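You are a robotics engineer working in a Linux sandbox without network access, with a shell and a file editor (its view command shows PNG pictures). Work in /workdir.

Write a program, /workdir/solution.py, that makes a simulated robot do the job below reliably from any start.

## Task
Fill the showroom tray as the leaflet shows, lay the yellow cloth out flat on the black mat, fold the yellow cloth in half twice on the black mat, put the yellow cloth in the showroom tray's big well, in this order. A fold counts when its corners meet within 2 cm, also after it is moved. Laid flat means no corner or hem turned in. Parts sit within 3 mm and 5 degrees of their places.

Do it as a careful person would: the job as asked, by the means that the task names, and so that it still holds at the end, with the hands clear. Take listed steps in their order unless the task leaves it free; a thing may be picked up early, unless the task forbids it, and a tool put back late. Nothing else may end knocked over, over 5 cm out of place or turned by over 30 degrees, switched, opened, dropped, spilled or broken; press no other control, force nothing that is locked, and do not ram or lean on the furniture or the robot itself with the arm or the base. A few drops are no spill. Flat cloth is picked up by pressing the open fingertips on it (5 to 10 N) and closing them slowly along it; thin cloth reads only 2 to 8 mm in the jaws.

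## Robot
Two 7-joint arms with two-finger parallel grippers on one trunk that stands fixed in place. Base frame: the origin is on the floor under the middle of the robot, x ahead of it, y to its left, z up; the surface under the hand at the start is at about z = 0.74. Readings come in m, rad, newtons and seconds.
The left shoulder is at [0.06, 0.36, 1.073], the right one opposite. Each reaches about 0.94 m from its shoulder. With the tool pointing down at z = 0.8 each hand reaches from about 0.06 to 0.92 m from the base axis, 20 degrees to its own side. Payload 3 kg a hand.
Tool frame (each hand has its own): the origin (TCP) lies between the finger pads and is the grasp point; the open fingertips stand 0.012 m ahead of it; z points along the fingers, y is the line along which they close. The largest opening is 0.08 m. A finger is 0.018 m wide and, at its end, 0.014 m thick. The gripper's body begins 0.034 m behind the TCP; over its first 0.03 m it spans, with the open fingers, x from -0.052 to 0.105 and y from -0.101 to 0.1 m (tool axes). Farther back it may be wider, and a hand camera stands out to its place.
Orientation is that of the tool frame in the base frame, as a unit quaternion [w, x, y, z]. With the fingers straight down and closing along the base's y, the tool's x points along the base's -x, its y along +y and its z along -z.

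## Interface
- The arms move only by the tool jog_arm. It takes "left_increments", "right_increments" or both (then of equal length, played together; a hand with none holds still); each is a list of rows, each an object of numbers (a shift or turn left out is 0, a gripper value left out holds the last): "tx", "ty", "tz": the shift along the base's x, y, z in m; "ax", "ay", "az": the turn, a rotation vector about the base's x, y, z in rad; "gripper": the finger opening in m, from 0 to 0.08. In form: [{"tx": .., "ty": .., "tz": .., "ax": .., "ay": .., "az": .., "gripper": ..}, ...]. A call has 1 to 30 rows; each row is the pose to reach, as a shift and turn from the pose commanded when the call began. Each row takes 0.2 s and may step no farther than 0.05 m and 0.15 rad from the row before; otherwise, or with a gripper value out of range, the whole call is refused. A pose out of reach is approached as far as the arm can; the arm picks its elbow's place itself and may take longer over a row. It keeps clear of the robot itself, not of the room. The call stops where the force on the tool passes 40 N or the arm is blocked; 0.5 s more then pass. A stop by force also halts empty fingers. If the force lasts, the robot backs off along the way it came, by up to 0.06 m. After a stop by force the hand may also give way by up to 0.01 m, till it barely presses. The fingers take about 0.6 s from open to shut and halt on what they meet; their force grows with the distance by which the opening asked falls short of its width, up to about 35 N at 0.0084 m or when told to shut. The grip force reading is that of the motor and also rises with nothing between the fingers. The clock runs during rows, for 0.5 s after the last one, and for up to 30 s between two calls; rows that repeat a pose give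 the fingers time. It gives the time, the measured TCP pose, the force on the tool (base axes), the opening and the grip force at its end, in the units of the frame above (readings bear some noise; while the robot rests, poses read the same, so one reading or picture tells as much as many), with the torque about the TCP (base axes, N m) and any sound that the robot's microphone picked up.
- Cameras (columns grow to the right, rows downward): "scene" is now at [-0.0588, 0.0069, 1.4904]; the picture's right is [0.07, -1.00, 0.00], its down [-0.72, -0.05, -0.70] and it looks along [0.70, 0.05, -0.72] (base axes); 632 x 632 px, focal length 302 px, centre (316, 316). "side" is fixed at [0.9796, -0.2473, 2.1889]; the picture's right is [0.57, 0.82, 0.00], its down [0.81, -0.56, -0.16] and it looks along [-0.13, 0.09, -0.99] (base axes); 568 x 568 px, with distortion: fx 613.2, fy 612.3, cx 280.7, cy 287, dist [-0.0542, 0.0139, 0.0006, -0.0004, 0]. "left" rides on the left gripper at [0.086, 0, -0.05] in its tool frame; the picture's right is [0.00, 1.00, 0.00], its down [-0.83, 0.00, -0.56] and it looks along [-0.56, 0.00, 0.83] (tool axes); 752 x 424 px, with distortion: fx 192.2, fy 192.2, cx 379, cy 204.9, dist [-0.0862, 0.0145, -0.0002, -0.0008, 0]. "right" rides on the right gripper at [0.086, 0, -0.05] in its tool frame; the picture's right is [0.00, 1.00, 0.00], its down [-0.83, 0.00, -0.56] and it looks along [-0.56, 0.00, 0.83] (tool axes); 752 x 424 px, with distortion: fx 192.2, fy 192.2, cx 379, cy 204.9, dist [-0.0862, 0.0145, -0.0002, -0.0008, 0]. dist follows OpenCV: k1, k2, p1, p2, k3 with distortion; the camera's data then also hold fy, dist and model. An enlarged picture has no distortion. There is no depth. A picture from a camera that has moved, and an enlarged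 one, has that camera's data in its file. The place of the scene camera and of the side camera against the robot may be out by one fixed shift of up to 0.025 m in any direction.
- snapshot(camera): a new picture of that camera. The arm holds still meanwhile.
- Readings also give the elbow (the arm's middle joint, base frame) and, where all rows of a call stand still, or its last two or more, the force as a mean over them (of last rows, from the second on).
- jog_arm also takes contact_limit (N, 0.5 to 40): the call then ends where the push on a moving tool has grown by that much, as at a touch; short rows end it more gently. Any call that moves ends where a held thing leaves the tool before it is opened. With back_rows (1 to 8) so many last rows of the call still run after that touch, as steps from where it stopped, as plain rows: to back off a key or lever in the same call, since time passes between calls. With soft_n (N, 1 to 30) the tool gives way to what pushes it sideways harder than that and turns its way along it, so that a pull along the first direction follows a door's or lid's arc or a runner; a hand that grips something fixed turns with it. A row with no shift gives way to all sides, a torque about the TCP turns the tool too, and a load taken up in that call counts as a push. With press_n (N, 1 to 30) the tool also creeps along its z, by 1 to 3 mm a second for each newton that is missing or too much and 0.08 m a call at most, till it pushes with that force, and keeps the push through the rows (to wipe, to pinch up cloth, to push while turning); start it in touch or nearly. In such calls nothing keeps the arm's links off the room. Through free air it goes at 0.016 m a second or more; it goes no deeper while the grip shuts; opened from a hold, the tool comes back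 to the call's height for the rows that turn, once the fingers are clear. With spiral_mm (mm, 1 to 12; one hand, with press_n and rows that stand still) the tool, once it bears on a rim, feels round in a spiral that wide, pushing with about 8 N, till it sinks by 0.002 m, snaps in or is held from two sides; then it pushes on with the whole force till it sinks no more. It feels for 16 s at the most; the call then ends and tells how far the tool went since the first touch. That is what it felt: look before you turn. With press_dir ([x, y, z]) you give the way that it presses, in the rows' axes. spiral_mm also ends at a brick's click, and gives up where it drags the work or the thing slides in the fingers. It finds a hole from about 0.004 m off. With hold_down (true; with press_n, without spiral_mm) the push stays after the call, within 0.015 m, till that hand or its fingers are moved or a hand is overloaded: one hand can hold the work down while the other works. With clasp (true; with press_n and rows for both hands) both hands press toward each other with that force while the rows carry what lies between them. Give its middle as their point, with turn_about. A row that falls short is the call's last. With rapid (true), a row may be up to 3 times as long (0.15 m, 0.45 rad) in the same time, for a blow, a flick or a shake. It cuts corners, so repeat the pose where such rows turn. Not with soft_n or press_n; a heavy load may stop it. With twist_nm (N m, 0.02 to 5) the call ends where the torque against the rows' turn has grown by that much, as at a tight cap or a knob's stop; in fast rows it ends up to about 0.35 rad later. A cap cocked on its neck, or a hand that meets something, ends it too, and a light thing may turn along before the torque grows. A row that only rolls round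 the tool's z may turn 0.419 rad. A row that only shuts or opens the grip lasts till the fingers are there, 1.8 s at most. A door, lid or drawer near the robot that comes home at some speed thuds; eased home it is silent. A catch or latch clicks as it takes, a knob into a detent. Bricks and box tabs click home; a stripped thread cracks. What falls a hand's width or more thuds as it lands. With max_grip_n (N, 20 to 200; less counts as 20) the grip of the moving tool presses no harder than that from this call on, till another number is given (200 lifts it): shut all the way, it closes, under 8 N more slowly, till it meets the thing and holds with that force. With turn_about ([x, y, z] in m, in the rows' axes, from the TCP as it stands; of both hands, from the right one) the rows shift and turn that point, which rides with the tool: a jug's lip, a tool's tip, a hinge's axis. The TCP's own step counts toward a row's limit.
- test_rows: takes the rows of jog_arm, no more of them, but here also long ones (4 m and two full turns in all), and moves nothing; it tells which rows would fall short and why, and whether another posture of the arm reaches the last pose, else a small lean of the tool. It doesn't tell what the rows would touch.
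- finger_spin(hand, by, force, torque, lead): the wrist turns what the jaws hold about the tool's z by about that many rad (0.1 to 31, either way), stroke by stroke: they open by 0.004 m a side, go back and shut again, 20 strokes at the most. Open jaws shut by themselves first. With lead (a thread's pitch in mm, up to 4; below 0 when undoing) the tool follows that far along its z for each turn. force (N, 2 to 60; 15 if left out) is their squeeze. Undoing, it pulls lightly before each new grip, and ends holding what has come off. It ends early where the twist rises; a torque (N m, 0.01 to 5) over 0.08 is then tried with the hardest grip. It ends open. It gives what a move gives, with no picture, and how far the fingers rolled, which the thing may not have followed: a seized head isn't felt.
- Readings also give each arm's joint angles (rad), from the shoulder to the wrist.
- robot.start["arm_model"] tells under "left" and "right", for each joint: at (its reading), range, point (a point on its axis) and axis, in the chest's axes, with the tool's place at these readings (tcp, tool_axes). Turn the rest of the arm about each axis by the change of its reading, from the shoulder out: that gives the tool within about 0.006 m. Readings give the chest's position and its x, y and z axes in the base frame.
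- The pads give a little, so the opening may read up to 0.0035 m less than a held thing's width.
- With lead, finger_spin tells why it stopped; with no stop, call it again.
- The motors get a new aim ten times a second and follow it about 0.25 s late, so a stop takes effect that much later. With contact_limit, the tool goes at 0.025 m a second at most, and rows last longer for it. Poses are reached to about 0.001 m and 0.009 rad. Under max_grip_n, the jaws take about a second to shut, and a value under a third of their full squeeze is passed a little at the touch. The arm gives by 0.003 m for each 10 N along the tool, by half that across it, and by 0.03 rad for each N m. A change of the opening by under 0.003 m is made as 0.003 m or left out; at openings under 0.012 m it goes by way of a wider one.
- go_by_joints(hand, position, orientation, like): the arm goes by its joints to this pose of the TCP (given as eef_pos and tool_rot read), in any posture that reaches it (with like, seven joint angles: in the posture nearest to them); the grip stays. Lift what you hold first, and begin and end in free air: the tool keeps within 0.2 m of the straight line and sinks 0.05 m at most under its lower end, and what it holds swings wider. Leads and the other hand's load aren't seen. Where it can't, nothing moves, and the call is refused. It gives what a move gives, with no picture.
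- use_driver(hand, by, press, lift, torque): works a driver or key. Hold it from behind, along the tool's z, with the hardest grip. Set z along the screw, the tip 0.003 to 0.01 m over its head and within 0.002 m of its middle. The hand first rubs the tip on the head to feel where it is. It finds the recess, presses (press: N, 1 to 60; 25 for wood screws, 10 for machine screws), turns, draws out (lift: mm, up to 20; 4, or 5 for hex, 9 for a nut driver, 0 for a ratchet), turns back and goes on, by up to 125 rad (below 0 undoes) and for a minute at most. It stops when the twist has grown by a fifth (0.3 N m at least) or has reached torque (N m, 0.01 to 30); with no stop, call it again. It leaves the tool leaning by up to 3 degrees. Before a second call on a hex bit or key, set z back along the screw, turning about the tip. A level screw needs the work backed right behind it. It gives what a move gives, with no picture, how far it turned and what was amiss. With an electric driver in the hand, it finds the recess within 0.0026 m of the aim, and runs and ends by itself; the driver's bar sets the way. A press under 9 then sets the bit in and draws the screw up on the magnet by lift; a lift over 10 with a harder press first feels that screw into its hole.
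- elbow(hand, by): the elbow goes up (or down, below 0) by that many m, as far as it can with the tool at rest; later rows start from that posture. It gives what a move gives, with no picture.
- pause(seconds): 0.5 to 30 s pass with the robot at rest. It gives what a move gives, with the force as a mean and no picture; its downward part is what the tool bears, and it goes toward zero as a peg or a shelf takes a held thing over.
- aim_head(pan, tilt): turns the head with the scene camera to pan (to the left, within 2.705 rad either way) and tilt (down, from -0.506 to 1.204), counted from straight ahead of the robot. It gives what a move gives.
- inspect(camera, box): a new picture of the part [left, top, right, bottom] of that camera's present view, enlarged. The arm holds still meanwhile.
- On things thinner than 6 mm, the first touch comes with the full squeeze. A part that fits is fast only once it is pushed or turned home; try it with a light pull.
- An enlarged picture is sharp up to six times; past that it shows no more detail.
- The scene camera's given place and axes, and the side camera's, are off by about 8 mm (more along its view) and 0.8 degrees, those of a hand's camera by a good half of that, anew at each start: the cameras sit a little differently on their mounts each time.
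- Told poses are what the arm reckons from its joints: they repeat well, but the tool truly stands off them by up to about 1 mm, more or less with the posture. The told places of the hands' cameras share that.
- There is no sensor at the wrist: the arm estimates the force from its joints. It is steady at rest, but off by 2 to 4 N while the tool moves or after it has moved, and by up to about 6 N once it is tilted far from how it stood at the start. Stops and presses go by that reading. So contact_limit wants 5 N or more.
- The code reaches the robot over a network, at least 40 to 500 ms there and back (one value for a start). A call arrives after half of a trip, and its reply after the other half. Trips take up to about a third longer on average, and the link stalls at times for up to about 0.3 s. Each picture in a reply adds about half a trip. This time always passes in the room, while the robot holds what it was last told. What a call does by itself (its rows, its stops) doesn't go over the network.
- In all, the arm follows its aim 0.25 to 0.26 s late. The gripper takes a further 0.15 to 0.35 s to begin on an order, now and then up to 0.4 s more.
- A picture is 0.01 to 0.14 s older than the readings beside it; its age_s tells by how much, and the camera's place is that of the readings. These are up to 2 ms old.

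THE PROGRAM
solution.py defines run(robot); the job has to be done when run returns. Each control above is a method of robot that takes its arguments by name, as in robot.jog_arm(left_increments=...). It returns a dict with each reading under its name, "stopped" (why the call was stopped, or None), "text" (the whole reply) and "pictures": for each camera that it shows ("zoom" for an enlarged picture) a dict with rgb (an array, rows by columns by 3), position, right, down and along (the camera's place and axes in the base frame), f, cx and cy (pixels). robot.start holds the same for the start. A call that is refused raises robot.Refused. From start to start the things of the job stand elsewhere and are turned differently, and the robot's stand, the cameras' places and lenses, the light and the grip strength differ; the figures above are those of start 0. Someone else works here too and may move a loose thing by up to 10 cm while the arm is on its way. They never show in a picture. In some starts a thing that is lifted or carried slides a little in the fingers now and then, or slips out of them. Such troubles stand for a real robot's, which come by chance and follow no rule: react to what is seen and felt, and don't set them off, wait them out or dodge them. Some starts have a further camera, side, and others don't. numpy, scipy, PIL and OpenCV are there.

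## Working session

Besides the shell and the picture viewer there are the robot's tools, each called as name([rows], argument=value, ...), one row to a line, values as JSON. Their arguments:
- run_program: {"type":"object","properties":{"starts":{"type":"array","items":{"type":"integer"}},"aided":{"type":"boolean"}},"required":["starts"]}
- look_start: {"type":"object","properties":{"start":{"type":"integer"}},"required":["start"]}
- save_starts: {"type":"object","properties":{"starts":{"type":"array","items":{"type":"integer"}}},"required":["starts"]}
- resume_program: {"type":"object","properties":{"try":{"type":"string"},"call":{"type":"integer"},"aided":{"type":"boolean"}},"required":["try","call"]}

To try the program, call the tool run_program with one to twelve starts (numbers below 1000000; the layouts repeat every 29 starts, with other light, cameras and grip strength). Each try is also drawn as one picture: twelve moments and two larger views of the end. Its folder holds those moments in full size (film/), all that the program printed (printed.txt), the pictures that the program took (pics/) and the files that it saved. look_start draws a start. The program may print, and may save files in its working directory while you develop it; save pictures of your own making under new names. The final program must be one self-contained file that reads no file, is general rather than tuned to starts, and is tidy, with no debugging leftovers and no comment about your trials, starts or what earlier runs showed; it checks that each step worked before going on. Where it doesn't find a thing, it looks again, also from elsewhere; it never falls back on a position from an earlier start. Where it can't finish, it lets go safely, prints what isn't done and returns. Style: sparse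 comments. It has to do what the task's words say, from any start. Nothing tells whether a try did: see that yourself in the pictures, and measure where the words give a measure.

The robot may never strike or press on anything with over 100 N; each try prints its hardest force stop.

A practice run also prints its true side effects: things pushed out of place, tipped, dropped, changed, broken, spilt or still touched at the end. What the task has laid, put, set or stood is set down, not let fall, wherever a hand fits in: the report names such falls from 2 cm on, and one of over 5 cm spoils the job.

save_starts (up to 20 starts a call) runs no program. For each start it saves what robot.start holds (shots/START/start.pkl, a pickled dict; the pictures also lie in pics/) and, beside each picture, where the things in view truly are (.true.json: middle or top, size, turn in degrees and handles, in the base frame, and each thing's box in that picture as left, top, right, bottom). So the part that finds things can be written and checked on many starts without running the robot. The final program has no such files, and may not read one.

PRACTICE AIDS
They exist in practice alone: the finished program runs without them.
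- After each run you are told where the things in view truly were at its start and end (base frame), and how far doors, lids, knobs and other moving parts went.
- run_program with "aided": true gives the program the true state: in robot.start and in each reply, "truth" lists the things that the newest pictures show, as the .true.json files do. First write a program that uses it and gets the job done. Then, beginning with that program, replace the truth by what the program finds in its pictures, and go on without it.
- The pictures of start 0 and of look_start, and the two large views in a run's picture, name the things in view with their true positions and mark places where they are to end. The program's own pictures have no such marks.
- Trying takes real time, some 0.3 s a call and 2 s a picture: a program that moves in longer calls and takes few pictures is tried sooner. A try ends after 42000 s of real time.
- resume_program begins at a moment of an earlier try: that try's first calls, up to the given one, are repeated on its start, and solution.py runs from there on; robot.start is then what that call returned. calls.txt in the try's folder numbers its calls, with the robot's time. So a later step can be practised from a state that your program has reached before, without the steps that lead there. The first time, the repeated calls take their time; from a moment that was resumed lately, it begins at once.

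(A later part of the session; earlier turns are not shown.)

```bash
cd /workdir && cat src/c_room.py; cat dev/hooks.py dev/dbg.py dev/res.py dev/off.py
```

```text
# ---------------------------------------------------------------- what is where, and ways through it

STOCK = [(PACK, colour) for colour in ORDER] + [(WATCH, colour) for colour in ORDER] + \
    [(CHARGER, 'blue')] * 4 + [(BOTTLE, 'sky')]
LENS_PLACE = np.array([0.086, 0, -0.05])
LENS_AXIS = np.array([-0.56, 0, 0.83])
LEAFLET_END, WALL = 0.45, -0.32


def walls(centre, half, radius, height):
    points = skin((*half, 0), radius)
    return np.unique(points[rim_distance(points[:, :2], half, radius) > -0.001], axis=0) + at(centre, height)


TRAY_SKIN = np.concatenate([lattice(np.linspace(-0.087, 0.25, 21), np.linspace(-0.168, 0.088, 16), [0]),
                            walls((0, 0), (0.087, 0.089), 0, 0.02), walls(RINGS[4], (0.017, 0.017), 0.017, 0.013),
                            *(walls(slot, (0.014, 0.022), 0, 0.013) for slot in SLOTS.values())])

# low and high corners of the boxes that make up one half of the hand, in its own frame
BODY = np.array([[[-0.052, 0, -0.126], [0.034, 0.101, -0.034]], [[0, 0, -0.086], [0.105, 0.028, -0.034]],
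                 [[-0.058, 0, -0.24], [0.058, 0.058, -0.105]]])
FINGER = np.array([[[-0.009, 0, -0.002], [0.009, 0.015, TIP]], [[-0.0105, 0, -0.016], [0.0105, 0.02, -0.002]],
                   [[-0.0105, 0, -0.034], [0.0105, 0.028, -0.016]]])
BODY_CORNERS = np.concatenate([lattice(box[:, 0], box[1, 1] * np.array([-1, 1]), box[:, 2]) for box in BODY])


def box_gap(points, low, high):
    gaps = [np.maximum(low[k] - points[..., k], points[..., k] - high[k]) for k in range(3)]
    return np.maximum(np.maximum(gaps[0], gaps[1]), gaps[2])


class Room:
    def __init__(self, rig):
        self.rig = rig
        self.table = 0.74
        self.tray = self.leaflet = self.mat = None
        self.parts = []

    # -- free space

    def off_mat(self, xy):
        return rim_distance((xy - self.mat.pos[:2]) @ self.mat.rot[:2, :2], MAT.half, 0)

    def off_tray(self, xy):
        return rim_distance((xy - self.tray.pos[:2]) @ self.tray.rot[:2, :2] - PLATE_MIDDLE, PLATE_HALF, 0)

    def floor(self, xy):
        return self.table + TRAY_FLOOR * (self.off_tray(xy) < 0)

    def clearance(self, points):
        """How far these points keep from the table, and from the leaflet and the wall by the tray."""
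        gap = points[..., 2] - self.table - 0.002
        if self.leaflet:
            foot, normal = self.leaflet
            side = points[..., 1] - foot[1]
            gap = np.min([gap, np.maximum((points - foot) @ normal, side - LEAFLET_END), side - WALL], axis=0)
        return gap

    def gaps(self, arm, poses, opening, parts, load=None):
        """For each pose, how far the hand and its load keep from each of the parts, and (None) from the rest."""
        poses = np.asarray(poses, float).reshape(-1, 6)
        rots, wrist = tool_rot(poses[:, 3:]), arm.wrist(poses)
        corners = poses[:, None, :3] + BODY_CORNERS @ rots.transpose(0, 2, 1)
        rest = np.minimum(self.clearance(corners).min(1), self.clearance(wrist) - 0.07) - 0.005
        skins = {part: part.world(part.kind.skin) for part in parts}
        skins[None] = self.tray.world(TRAY_SKIN) if self.tray else np.zeros((1, 3))
        low, high = poses[:, :3].min(0) - [0.25, 0.25, 0.12], poses[:, :3].max(0) + 0.25
        gaps = {}
        for owner, points in skins.items():
            points = points[((points > low) & (points < high)).all(1)]
            local = ((points - poses[:, None, :3]) @ rots).astype(np.float32)
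            gap = np.linalg.norm(points[::4] - wrist[:, None], axis=-1).min(1, initial=1) - 0.07
            if load:
                gap = np.minimum(gap, box_gap((local - load.pos) @ load.rot, -load.kind.half, load.kind.half).min(1, initial=1))
            local[..., 1] = np.abs(local[..., 1])
            for box in np.r_[BODY, FINGER + [0, opening / 2, 0]].astype(np.float32):
                wide = 0.003 * bool(owner and owner.kind.tall and box[0, 2] < -0.05)
                gap = np.minimum(gap, box_gap(local, *box).min(1, initial=1) - wide)
            gaps[owner] = gap
        gaps[None] = np.minimum(gaps[None], rest)
        return gaps

    def gap(self, arm, poses, opening, parts=None, load=None):
        apart = np.linalg.norm(np.reshape(poses, (-1, 6))[:, :2] - self.rig.other(arm).pos[:2], axis=1) - 0.24
        return np.min([apart, *self.gaps(arm, poses, opening, self.parts if parts is None else parts, load).values()], axis=0)

    def route(self, arm, start, end, heights, *shape):
        """Stops from over the start to over the end, at the first of these heights that has a free way."""
        vias = lattice(np.arange(0.55, 0.9, 0.05), (start[1] + end[1]) / 2 + np.arange(-0.25, 0.26, 0.05), [0])[:, :2]
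        detour = np.linalg.norm(vias - start[:2], axis=1) + np.linalg.norm(vias - end[:2], axis=1)
        for z in heights:
            a, b = level(start, z), level(end, z)
            ways = [[a, b]]
            for via in vias[np.argsort(detour)][:25]:
                ways += [[a, np.r_[via, z, (a[3:] + b[3:]) / 2], b], [a, np.r_[via, a[2:]], np.r_[via, b[2:]], b]]
            needed = min(0.008, self.gap(arm, [a, b], *shape).min() - 0.001)
            spare = min(0.008, arm.slack([a, b]).min() - 0.002)
            if needed < 0.001:
                continue
            for way in ways:
                poses = np.concatenate([np.linspace(p, q, 1 + row_count(q - p, 0.05)) for p, q in zip(way, way[1:])])
                if arm.slack(poses).min() >= spare and all(self.gap(arm, some, *shape).min() >= needed
                                                           for some in (poses[::5], poses)):
                    return way
        return None

    def travel(self, arm, end, opening=None):
        """Take the empty hand over everything to this pose."""
        self.untwist(arm)
        z = max(min(arm.pos[2], end[2]), self.table + 0.11)
        way = self.route(arm, arm.pose, end, (z, z + 0.05, z + 0.1), opening or arm.opening)
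        if way is None:
            return False
        if arm.pos[2] < way[0][2] - 0.002:
            if not arm.go(way[0]):
                return False
        return arm.go(*way[1:-1], *([way[-1]] if end[2] < way[-1][2] - 0.002 else []), end, opening=opening)

    def untwist(self, arm):
        """Bring a shoulder or wrist that has wound itself up back into the plain posture."""
        joints = arm.read('joint angles')
        if abs(joints[2]) > 1.2 or abs(joints[4]) > 1.6 or arm.angles[1] > 1:
            high = level(arm.pose, max(arm.pos[2], self.table + 0.24))
            arm.go(high)
            high[:2], high[4:] = arm.shoulder[:2] + 0.62 * along(arm.azimuth(high)), 0
            try:
                arm.settle(high)
            except self.rig.robot.Refused:
                pass

    def berth(self, arm):
        return np.array([0.6, 0.55 if arm.side > 0 else self.tray.pos[1] - 0.06, self.table + 0.24])

    def park(self, arm):
        end = np.r_[self.berth(arm), 0, 0, 0]
        end[3] = arm.azimuth(end) + arm.side * np.clip(arm.side * (arm.angles[0] - arm.azimuth(arm.pos)), 0, 4.5)
        if norm(arm.pos - end[:3]) > 0.02:
            self.travel(arm, end)

    # -- looking

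    def aim(self, arm, target, eyes, opening=None, yaws=np.arange(24) * math.pi / 12):
        """Put the hand's camera at the first of these places from which it can face the target."""
        for eye in eyes:
            angles = lattice(yaws, (0, 0.2, 0.4, 0.6, 0.75), [0])
            rots = tool_rot(angles)
            poses = arm.unwrap(np.c_[eye - rots @ LENS_PLACE, angles])
            off = np.arccos(np.clip(rots @ LENS_AXIS @ unit(target - eye), -1, 1))
            good = (off < 0.3) & (arm.slack(poses) > 0.012) & (poses[:, 2] > self.table + 0.1) & \
                (self.gap(arm, poses, 0.08) > 0.008)
            cost = np.where(good, off + 0.15 * np.abs(poses[:, 3] - arm.angles[0]), np.inf)
            if good.any() and self.travel(arm, poses[np.argmin(cost)], opening):
                return True
        return False

    def look_down(self, arm, spot, half, height=0.3):
        target = at(spot, self.table)
        back = at(unit(arm.shoulder[:2] - target[:2]), 0)
        if self.aim(arm, target, [target + height * UP + back * d for d in (0, 0.05, 0.1, 0.18, 0.26)], opening=0.08):
            return [arm.camera.zoom(cube(target, [half, half, 0]))]
        return []

    def find_tray(self):
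        """Find the tray, and from several sides of it the right camera's mount error."""
        rig, arm = self.rig, self.rig.right
        balance(rig.head.whole or rig.head.snap())
        self.park(rig.left)
        for spot in ((0.74, -0.33), (0.72, -0.15), (0.6, -0.4), (0.7, 0.05)):
            self.aim(arm, at(spot, self.table), [at(spot, self.table + 0.32) - [0.1, 0, 0]])
            balance(arm.camera.snap())
            self.tray = find_tray(arm.camera.whole, self.table, tray_kind(FLOORS.values()))
            if self.tray:
                break
        else:
            raise Trouble('the tray was not found')
        self.tray.pos[2] = self.table + TRAY_FLOOR
        self.leaflet = self.tray.world([0.255, 0, 0]), self.tray.rot @ [-0.9, 0, 0.44]
        views = [arm.camera.whole]
        self.tray.pos[2] = self.touch(arm, self.tray.world([0, -0.02, 0]), self.tray.yaw - math.pi / 2)
        self.table = self.tray.pos[2] - TRAY_FLOOR
        row = self.tray.world(at((POCKETS['red'] + POCKETS['green']) / 2, 0))
        for turn, out in ((0, 0.03), (-1, 0.12), (-2, 0.12), (-2, -0.01), (-3, 0.1)):
            yaw = self.tray.yaw + turn * math.pi / 2
            eye = row + at(out * along(yaw), 0.18)
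            if self.aim(arm, row, [eye - [back, 0, 0] for back in (0, 0.02, 0.05)], yaws=yaw + np.array([0, -0.3, 0.3])):
                views.append(arm.camera.zoom(self.tray.world(np.concatenate([e[0] for e in FLOORS.values()])) +
                                             cube([0, 0, 0], 0.012)[:, None]))
        fit([self.tray], views, cameras=[arm.camera], reaches=(0.012, 0.012, 0.008, 0.005, 0.003, 0.002, 0.001, 0.001))
        if self.tray.support < 0.7:
            raise Trouble('the tray could not be measured')

    def follow_tray(self, riders):
        """Measure the tray again; if it has slid, the riders go along with it."""
        arm, old = self.rig.right, copy.copy(self.tray)
        covered = {part.colour for part in self.parts if part.kind is WATCH and self.off_tray(part.pos[:2]) < 0}
        seen = copy.copy(old)
        seen.kind = tray_kind([PLATE] + [FLOORS[colour] for colour in ORDER if colour not in covered])
        views = self.look_down(arm, old.world(at(PLATE_MIDDLE, 0))[:2], 0.18)
        fit([seen], views, self.parts, reaches=(0.012, 0.008, 0.005, 0.003, 0.002, 0.001))
        if seen.support < 0.5:
            seen = find_tray(arm.camera.snap(), self.table, seen.kind)
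            if seen is None:
                return
            seen.pos[2] = old.pos[2]
            fit([seen], views, reaches=(0.005, 0.003, 0.002, 0.001))
        note('tray', seen, old)
        if np.linalg.norm(seen.world(PLATE[0]) - old.world(PLATE[0]), axis=1).max() > 0.0015:
            for thing in [self.tray, *riders]:
                thing.pos, thing.rot = seen.world((thing.pos - old.pos) @ old.rot), seen.rot @ old.rot.T @ thing.rot

    def touch(self, arm, spot, yaw):
        """The height of the surface at this spot, by feel."""
        pose = arm.unwrap(np.r_[spot + (TIP + 0.035) * UP, yaw, 0, 0])
        self.travel(arm, pose, 0.04)
        arm.go(raised(pose, -0.027), speed=0.025, contact_limit=6)
        for _ in range(3):
            before = arm.pos[2]
            arm.grip(0.04, rows=6, press_n=6)
            if before - arm.pos[2] < 0.002:
                break
        height = arm.pos[2] - TIP
        arm.go(raised(pose, 0.05), opening=0.08)
        return height

    def find_leaflet(self):
        arm, views = self.rig.right, []
        for side in (-0.1, 0.02, -0.04, 0.1):
            if self.aim(arm, self.tray.world([0.1, side, 0]), [self.tray.world([0.1, side, 0.28])],
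                        yaws=self.tray.yaw + np.array([-1.3, 1.3])):
                views.append(arm.camera.snap())
            found = len(views) > 1 and find_leaflet(views[-2:], self.tray, self.table)
            if found:
                self.leaflet = found
                return

    def survey(self, wanted, near=()):
        """Find the wanted parts afresh: near these places, then beside the tray, then all over the table."""
        origin = self.tray.pos[:2]
        rounds = [[xy + side for xy in near for side in ((0.04, 0.03), (-0.04, -0.03))],
                  origin + [(0.17, 0.17), (0.15, 0.32), (0.05, 0.34), (-0.05, 0.33), (-0.03, 0.17)],
                  origin + [(0.07, 0.2), (0, 0), (0.17, -0.02), (0.07, -0.12), (0, 0.46), (0.18, 0.44), (0.1, 0.6)]]
        wanted, views, spots = list(wanted), [], []
        for stops in rounds:
            for spot in stops:
                views += self.look_over(spot)
                spots.append(spot)
            for kind, colour in dict.fromkeys(wanted * bool(views)):
                box = np.min(spots, axis=0) - 0.13, np.max(spots, axis=0) + 0.13
                for part in find_parts(kind, colour, views, self.floor, box, self.parts, wanted.count((kind, colour))):
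                    if part.fallen or part.support < 0.55 or \
                            sum(view.sees(view.project(part.world(kind.skin))).all() for view in views) < 1 + kind.tall:
                        views += self.look_over(part.pos[:2] + [0.02, 0]) + self.look_over(part.pos[:2] - [0.03, 0.03])
                        box = part.pos[:2] - 0.03, part.pos[:2] + 0.03
                        part = next(iter(find_parts(kind, colour, views[-2:], self.floor, box, self.parts)), None)
                    if part:
                        if part.fallen and kind is PACK:
                            label_up(views, part)
                        self.parts.append(part)
                        wanted.remove((kind, colour))
            if not wanted:
                break
        for part in self.parts:
            seen = copy.copy(part)
            fit([seen], views, [other for other in self.parts if other is not part], reaches=(0.003, 0.002, 0.001))
            if seen.support > 0.5 and not part.placed:
                part.pos, part.rot = seen.pos, seen.rot
        return wanted

    def look_over(self, spot):
        """A view from above, by the right hand where it gets there."""
        for arm in self.rig.arms[::-1]:
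            if norm(spot - arm.shoulder[:2]) < 0.93:
                self.park(self.rig.other(arm))
                views = self.look_down(arm, spot, 0.11)
                if views:
                    return views
        return []

    def calibrate(self):
        """Find the mount errors of the head's and the left hand's cameras from the parts."""
        rig = self.rig
        middle = np.mean([part.pos for part in self.parts], axis=0)
        self.park(rig.right)
        calibrate(rig.head, [rig.head.zoom([part.pos + cube([0, 0, 0], 0.04) for part in self.parts])],
                  self.parts, self.floor)
        views = []
        target = at(middle[:2] + [-0.02, 0.06], self.table)
        for offset in ((-0.1, 0.1, 0.24), (0.02, 0.2, 0.22), (0, 0.04, 0.26)):
            back = at(unit(rig.left.shoulder[:2] - target[:2]), 0)
            if self.aim(rig.left, target, [target + offset + back * d for d in (0, 0.04, 0.08, 0.14)]):
                if not views:
                    balance(rig.left.camera.snap())
                views.append(rig.left.camera.zoom(cube(target, [0.12, 0.12, 0])))
        if views:
            calibrate(rig.left.camera, views, self.parts, self.floor)
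        self.park(rig.left)

    def find_mat(self):
        rig, area = self.rig, self.tray.world([0.1, 0.57, -TRAY_FLOOR])
        self.mat = find_mat([rig.head.zoom(cube(area, [0.3, 0.35, 0]))], self.tray, self.table)
        if self.mat is None and self.look_down(rig.left, area[:2], 0.3):
            self.mat = find_mat([rig.left.camera.snap()], self.tray, self.table)
        if self.mat is None:
            raise Trouble('the mat was not found')

VIEWS = []; SPY = []
def _hook(name):
    plain = getattr(Camera, name)
    def f(self, *a, **k):
        v = plain(self, *a, **k)
        import inspect as _i
        VIEWS.append((_i.stack()[1].function + '/' + _i.stack()[2].function + '@%.0f' % SPY[0].t, pack_view(v, SPY[0].things)))
        return v
    setattr(Camera, name, f)
_hook('snap'); _hook('zoom')
def true_of(part):
    c = [t for t in SPY[0].things if t['name'].endswith(part.kind.name) and (part.colour not in ORDER or t['name'].startswith(part.colour))]
    return min(c, key=lambda t: norm(np.array(t['centre']) - part.pos)) if c else None
def vs(part):
    t = true_of(part)
    if not t: return 'no truth s%.2f' % part.support
    return 'err %s yaw %.0f tilt %.0f/%s s%.2f' % (np.round((part.pos - t['centre']) * 1000, 1), 0 if part.kind.round else math.degrees(wrap(part.yaw - math.radians(t['yaw']))), math.degrees(math.acos(min(1, part.rot[2, 2]))), t.get('tilt'), part.support)
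def note(tag, *a):
    t = '%.0f' % SPY[0].t
    if tag == 'move':
        m = a[0]
        print(t, 'MOVE', m.arm.name, m.part, m.part.pos[:2], 'yaw %.1f' % m.hands[0][1][3], 'pitch', m.hands[0][1][4], m.hands[1][1][4], '->', m.hands[1][1][:4])
    elif tag == 'in hand':
        print(t, '  hand: shift', np.round((a[1].pos - a[0].pos) @ a[2].rot * 1000, 1), vs(a[1]), 'w', a[2].width, 'TRUE slide', true_of(a[0]) and np.round((true_of(a[0])['centre'] - a[0].pos) * 1000))
    elif tag == 'tray':
        w = [x for x in SPY[0].things if 'well' in x['name']]
        print(t, '  TRAY seen-old', np.round((a[0].pos - a[1].pos) * 1000, 1), 'yaw', round(a[0].yaw, 4), round(a[1].yaw, 4), 's%.2f' % a[0].support, 'seen-true', w and np.round((a[0].pos - w[0]['top']) * 1000, 1))
    elif tag == 'check':
        print(t, '  check', a[0], np.round(np.array(mismatch(*a)) * [1000, 57], 1), vs(a[0]))
    elif tag == 'set down':
        tr = true_of(a[0])
        print(t, '  down:', np.round(np.array(a[2]) * [1000, 57], 1), vs(a[0]), 'true-goal', tr and np.round((tr['centre'] - a[1].pos) * 1000, 1), tr and tr['yaw'])
    else:
        print(t, ' ', tag, *a)
def guarded(robot, job):
    import sys, traceback
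    robot = Spy(robot); SPY.append(robot); out = sys.stdout; sys.stdout = open('log.txt', 'w', buffering=1); end = 'ok'
    try:
        end = job(robot)
    except Exception as e:
        traceback.print_exc(file=sys.stdout); end = repr(e)[:200]
    sys.stdout = out; print(end)
    pickle.dump(VIEWS, open('views.pkl', 'wb'))
SHOTS = []
def shot(tag, room, c=None):
    c = room.mat.pos * [1, 0.5, 1] + [0, 0, 0.08] if c is None else c
    v = room.rig.head.zoom(cube(c, [0.2, 0.3, 0.14])); im = v.rgb[..., ::-1].copy()
    cv2.putText(im, '%s %.0f' % (tag, SPY[0].t), (5, 30), 0, 1.0, (0, 0, 255), 2); SHOTS.append(im); sheet()
    print('%.0f' % SPY[0].t, tag, np.round(SPY[0].own() * 1000).astype(int).tolist(), SPY[0].cloth['lies_open'], 'w', [a.width for a in room.rig.arms])
def top(tag, o, v=None):
    v = v or LAST[0]; c = o.middle; g = mesh(c - 0.22, c + 0.22, 0.0007)[::-1, ::-1]
    im = sample(v.rgb, v.project(np.dstack([g, np.full(g.shape[:2], 0.744)])))[..., ::-1].copy()
    f = lambda p: (int((c[1] + 0.22 - p[1]) / 0.0007), int((c[0] + 0.22 - p[0]) / 0.0007))
    for t in o.tips: cv2.line(im, f(t.pos), f(t.pos - 0.015 * t.inward), (0, 0, 255), 2); cv2.putText(im, '%.0f' % (t.merit * 10), f(t.pos - 0.025 * t.inward), 0, 0.7, (0, 0, 255), 2)
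    for k, p in enumerate(SPY[0].own()): cv2.circle(im, f(p), 7, (255, 0, 0), 2)
    cv2.putText(im, '%s %.0f%%' % (tag, 100 * o.area / 0.0729), (5, 30), 0, 1.0, (0, 0, 255), 2); SHOTS.append(im); sheet()
LAST = [None]
_oi = Outline.__init__
def _oi2(self, view, *a, **k): LAST[0] = view; _oi(self, view, *a, **k)
Outline.__init__ = _oi2
def sheet(w=250, cols=6):
    ims = []
    for i in SHOTS:
        k = w / max(i.shape[:2]); i = cv2.resize(i, None, fx=k, fy=k, interpolation=cv2.INTER_AREA)[:w, :w]
        ims.append(cv2.copyMakeBorder(i, 0, w - i.shape[0], 0, w - i.shape[1], 0))
    ims += [0 * ims[0]] * (-len(ims) % cols)
    cv2.imwrite('sheet.png', np.vstack([np.hstack(ims[k:k + cols]) for k in range(0, len(ims), cols)]))


# ---- practice helpers
import pickle
np.set_printoptions(precision=4, suppress=True, linewidth=170)
def truth(reply, name):
    return [t for t in reply.get('truth', []) if name in t['name']]
def say(tag, arm):
    print(tag, arm.rig.last['time_s'], arm.pos, np.round(arm.angles, 2), 'F', arm.read('ft_force'), 'w', arm.width, arm.rig.last['stopped'])
class Spy:
    """Keeps the newest truth."""
    def __init__(s, robot):
        s._r = robot; s.cloth = None; s.things = []; s.t = 0
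        s._see(robot.start)
    def _see(s, r):
        if isinstance(r, dict) and r.get('time_s'): s.t = r['time_s']
        if isinstance(r, dict) and r.get('truth') and r.get('pictures'):
            s.things = r['truth']
            c = truth(r, 'cloth')
            if c: s.cloth = c[0]
    def __getattr__(s, k):
        v = getattr(s._r, k)
        if k in ('start', 'Refused'): return v
        def f(**kw):
            r = v(**kw); s._see(r)
            if k in ('jog_arm', 'go_by_joints', 'elbow'):
                ex = [l for l in r['text'].split('\n') if not l.startswith(('left_', 'right_', 'time_s', 'chest', 'head pan', 'left joints allow', 'right joints allow', 'stops so far', 'hardest press'))]
                if ex: print('   [%s]' % r['time_s'], ' | '.join(ex)[:300])
            return r
        return f
    def own(s): return np.array(s.cloth['own_corners'])
    def tell(s, tag): print(tag, s.cloth['own_corners'], s.cloth['lies_open'], s.cloth['top_z'])
def pack_view(v, things=None):
    d = {k: x for k, x in vars(v).items() if k not in ('camera', 'tints', 'rgb', 'hidden')}
    d['png'] = cv2.imencode('.png', v.rgb)[1]; d['name'] = v.camera.name; d['mount'] = v.camera.mount.copy(); d['gain'] = v.camera.gain.copy(); d['things'] = things
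    return d

def resumed(robot, base):
    """A Room for a resumed try, from the truth and the mounts that the base try found."""
    import os
    first = pickle.load(open('/workdir/shots/%d/start.pkl' % (base % 29), 'rb')) if False else None
    for k, v in BASES[base]['start'].items(): robot.start.setdefault(k, v)
    robot.start.setdefault('pictures', {})
    rig = Rig(robot); room = Room(rig); B = BASES[base]
    for arm in rig.arms:
        j = arm.read('joint angles'); want = arm.azimuth(arm.pos) + arm.side * (j[6] + math.pi)
        arm.angles[0] = want + wrap(arm.angles[0] - want)
    for cam in (rig.head, rig.left.camera, rig.right.camera):
        cam.mount, cam.gain = map(np.array, B['cams'][cam.name])
    well = np.array(B['well']); room.tray = Thing(tray_kind([]), None, well); room.mat = Thing(MAT, None, well + [0.092, 0.575, -0.006])
    room.leaflet = np.array(B['leaflet'][0]), np.array(B['leaflet'][1])
    room.parts = [Thing(PACK, 'red', well, 0)]
    room.parts = [g for step in Filler(room).steps for g in step]
    for p in room.parts: p.placed = p
    return room
import json,glob,sys,pickle,os,time
sys.path.insert(0,'/workdir')
for _f in sorted(glob.glob('/workdir/src/*.py')): exec(compile(open(_f).read(),_f,'exec'))
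from dev.mont import mont
from dev.truth import things as true_things
np.set_printoptions(precision=4,suppress=True,linewidth=170)
class FakeCam:
    def __init__(s,name): s.name=name; s.mount=np.zeros(6); s.gain=np.ones(3); s.arm=None if name=='scene' else name
def unpack(d,cams):
    v=View.__new__(View); vars(v).update({k:x for k,x in d.items() if k not in('png','name','mount','gain')})
    v.rgb=cv2.imdecode(d['png'],1); v.tints={}
    v.camera=cams.setdefault(d['name'],FakeCam(d['name'])); v.saved=(d['mount'],d['gain']); return v
def views_of(run):
    cams={}
    return [(t,unpack(d,cams)) for t,d in pickle.load(open(f'/workdir/runs/{run}/views.pkl','rb'))],cams
def draw(v,things,crop=None):
    im=v.rgb[...,::-1].copy(); S=16
    for t in things:
        for pts in [e[0] for e in t.kind.edges]+t.kind.bodies[1:]:
            h=cv2.convexHull((v.project(t.world(pts))*S).astype(np.int32)); cv2.polylines(im,[h],True,(0,255,255),1,cv2.LINE_AA,4)
    c=cv2.findContours(hand_mask(v),0,1)[0]; cv2.drawContours(im,c,-1,(255,0,255),1)
    return im
KINDS={'pack':PACK,'head':WATCH,'charger':CHARGER,'bottle':BOTTLE}
def truth_parts(ts):
    out=[]
    for t in ts:
        k=KINDS.get(t['name'].split()[-1])
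        if k:
            p=np.array(t['centre']); 
            if t.get('tilt',0)==0 and abs(p[2]-0.74-k.half[2])<0.0011: p[2]=0.74+k.half[2]
            out.append(Thing(k,{CHARGER:'blue',BOTTLE:'sky'}.get(k,t['name'].split()[0]),p,math.radians(t['yaw'])))
    return out
```

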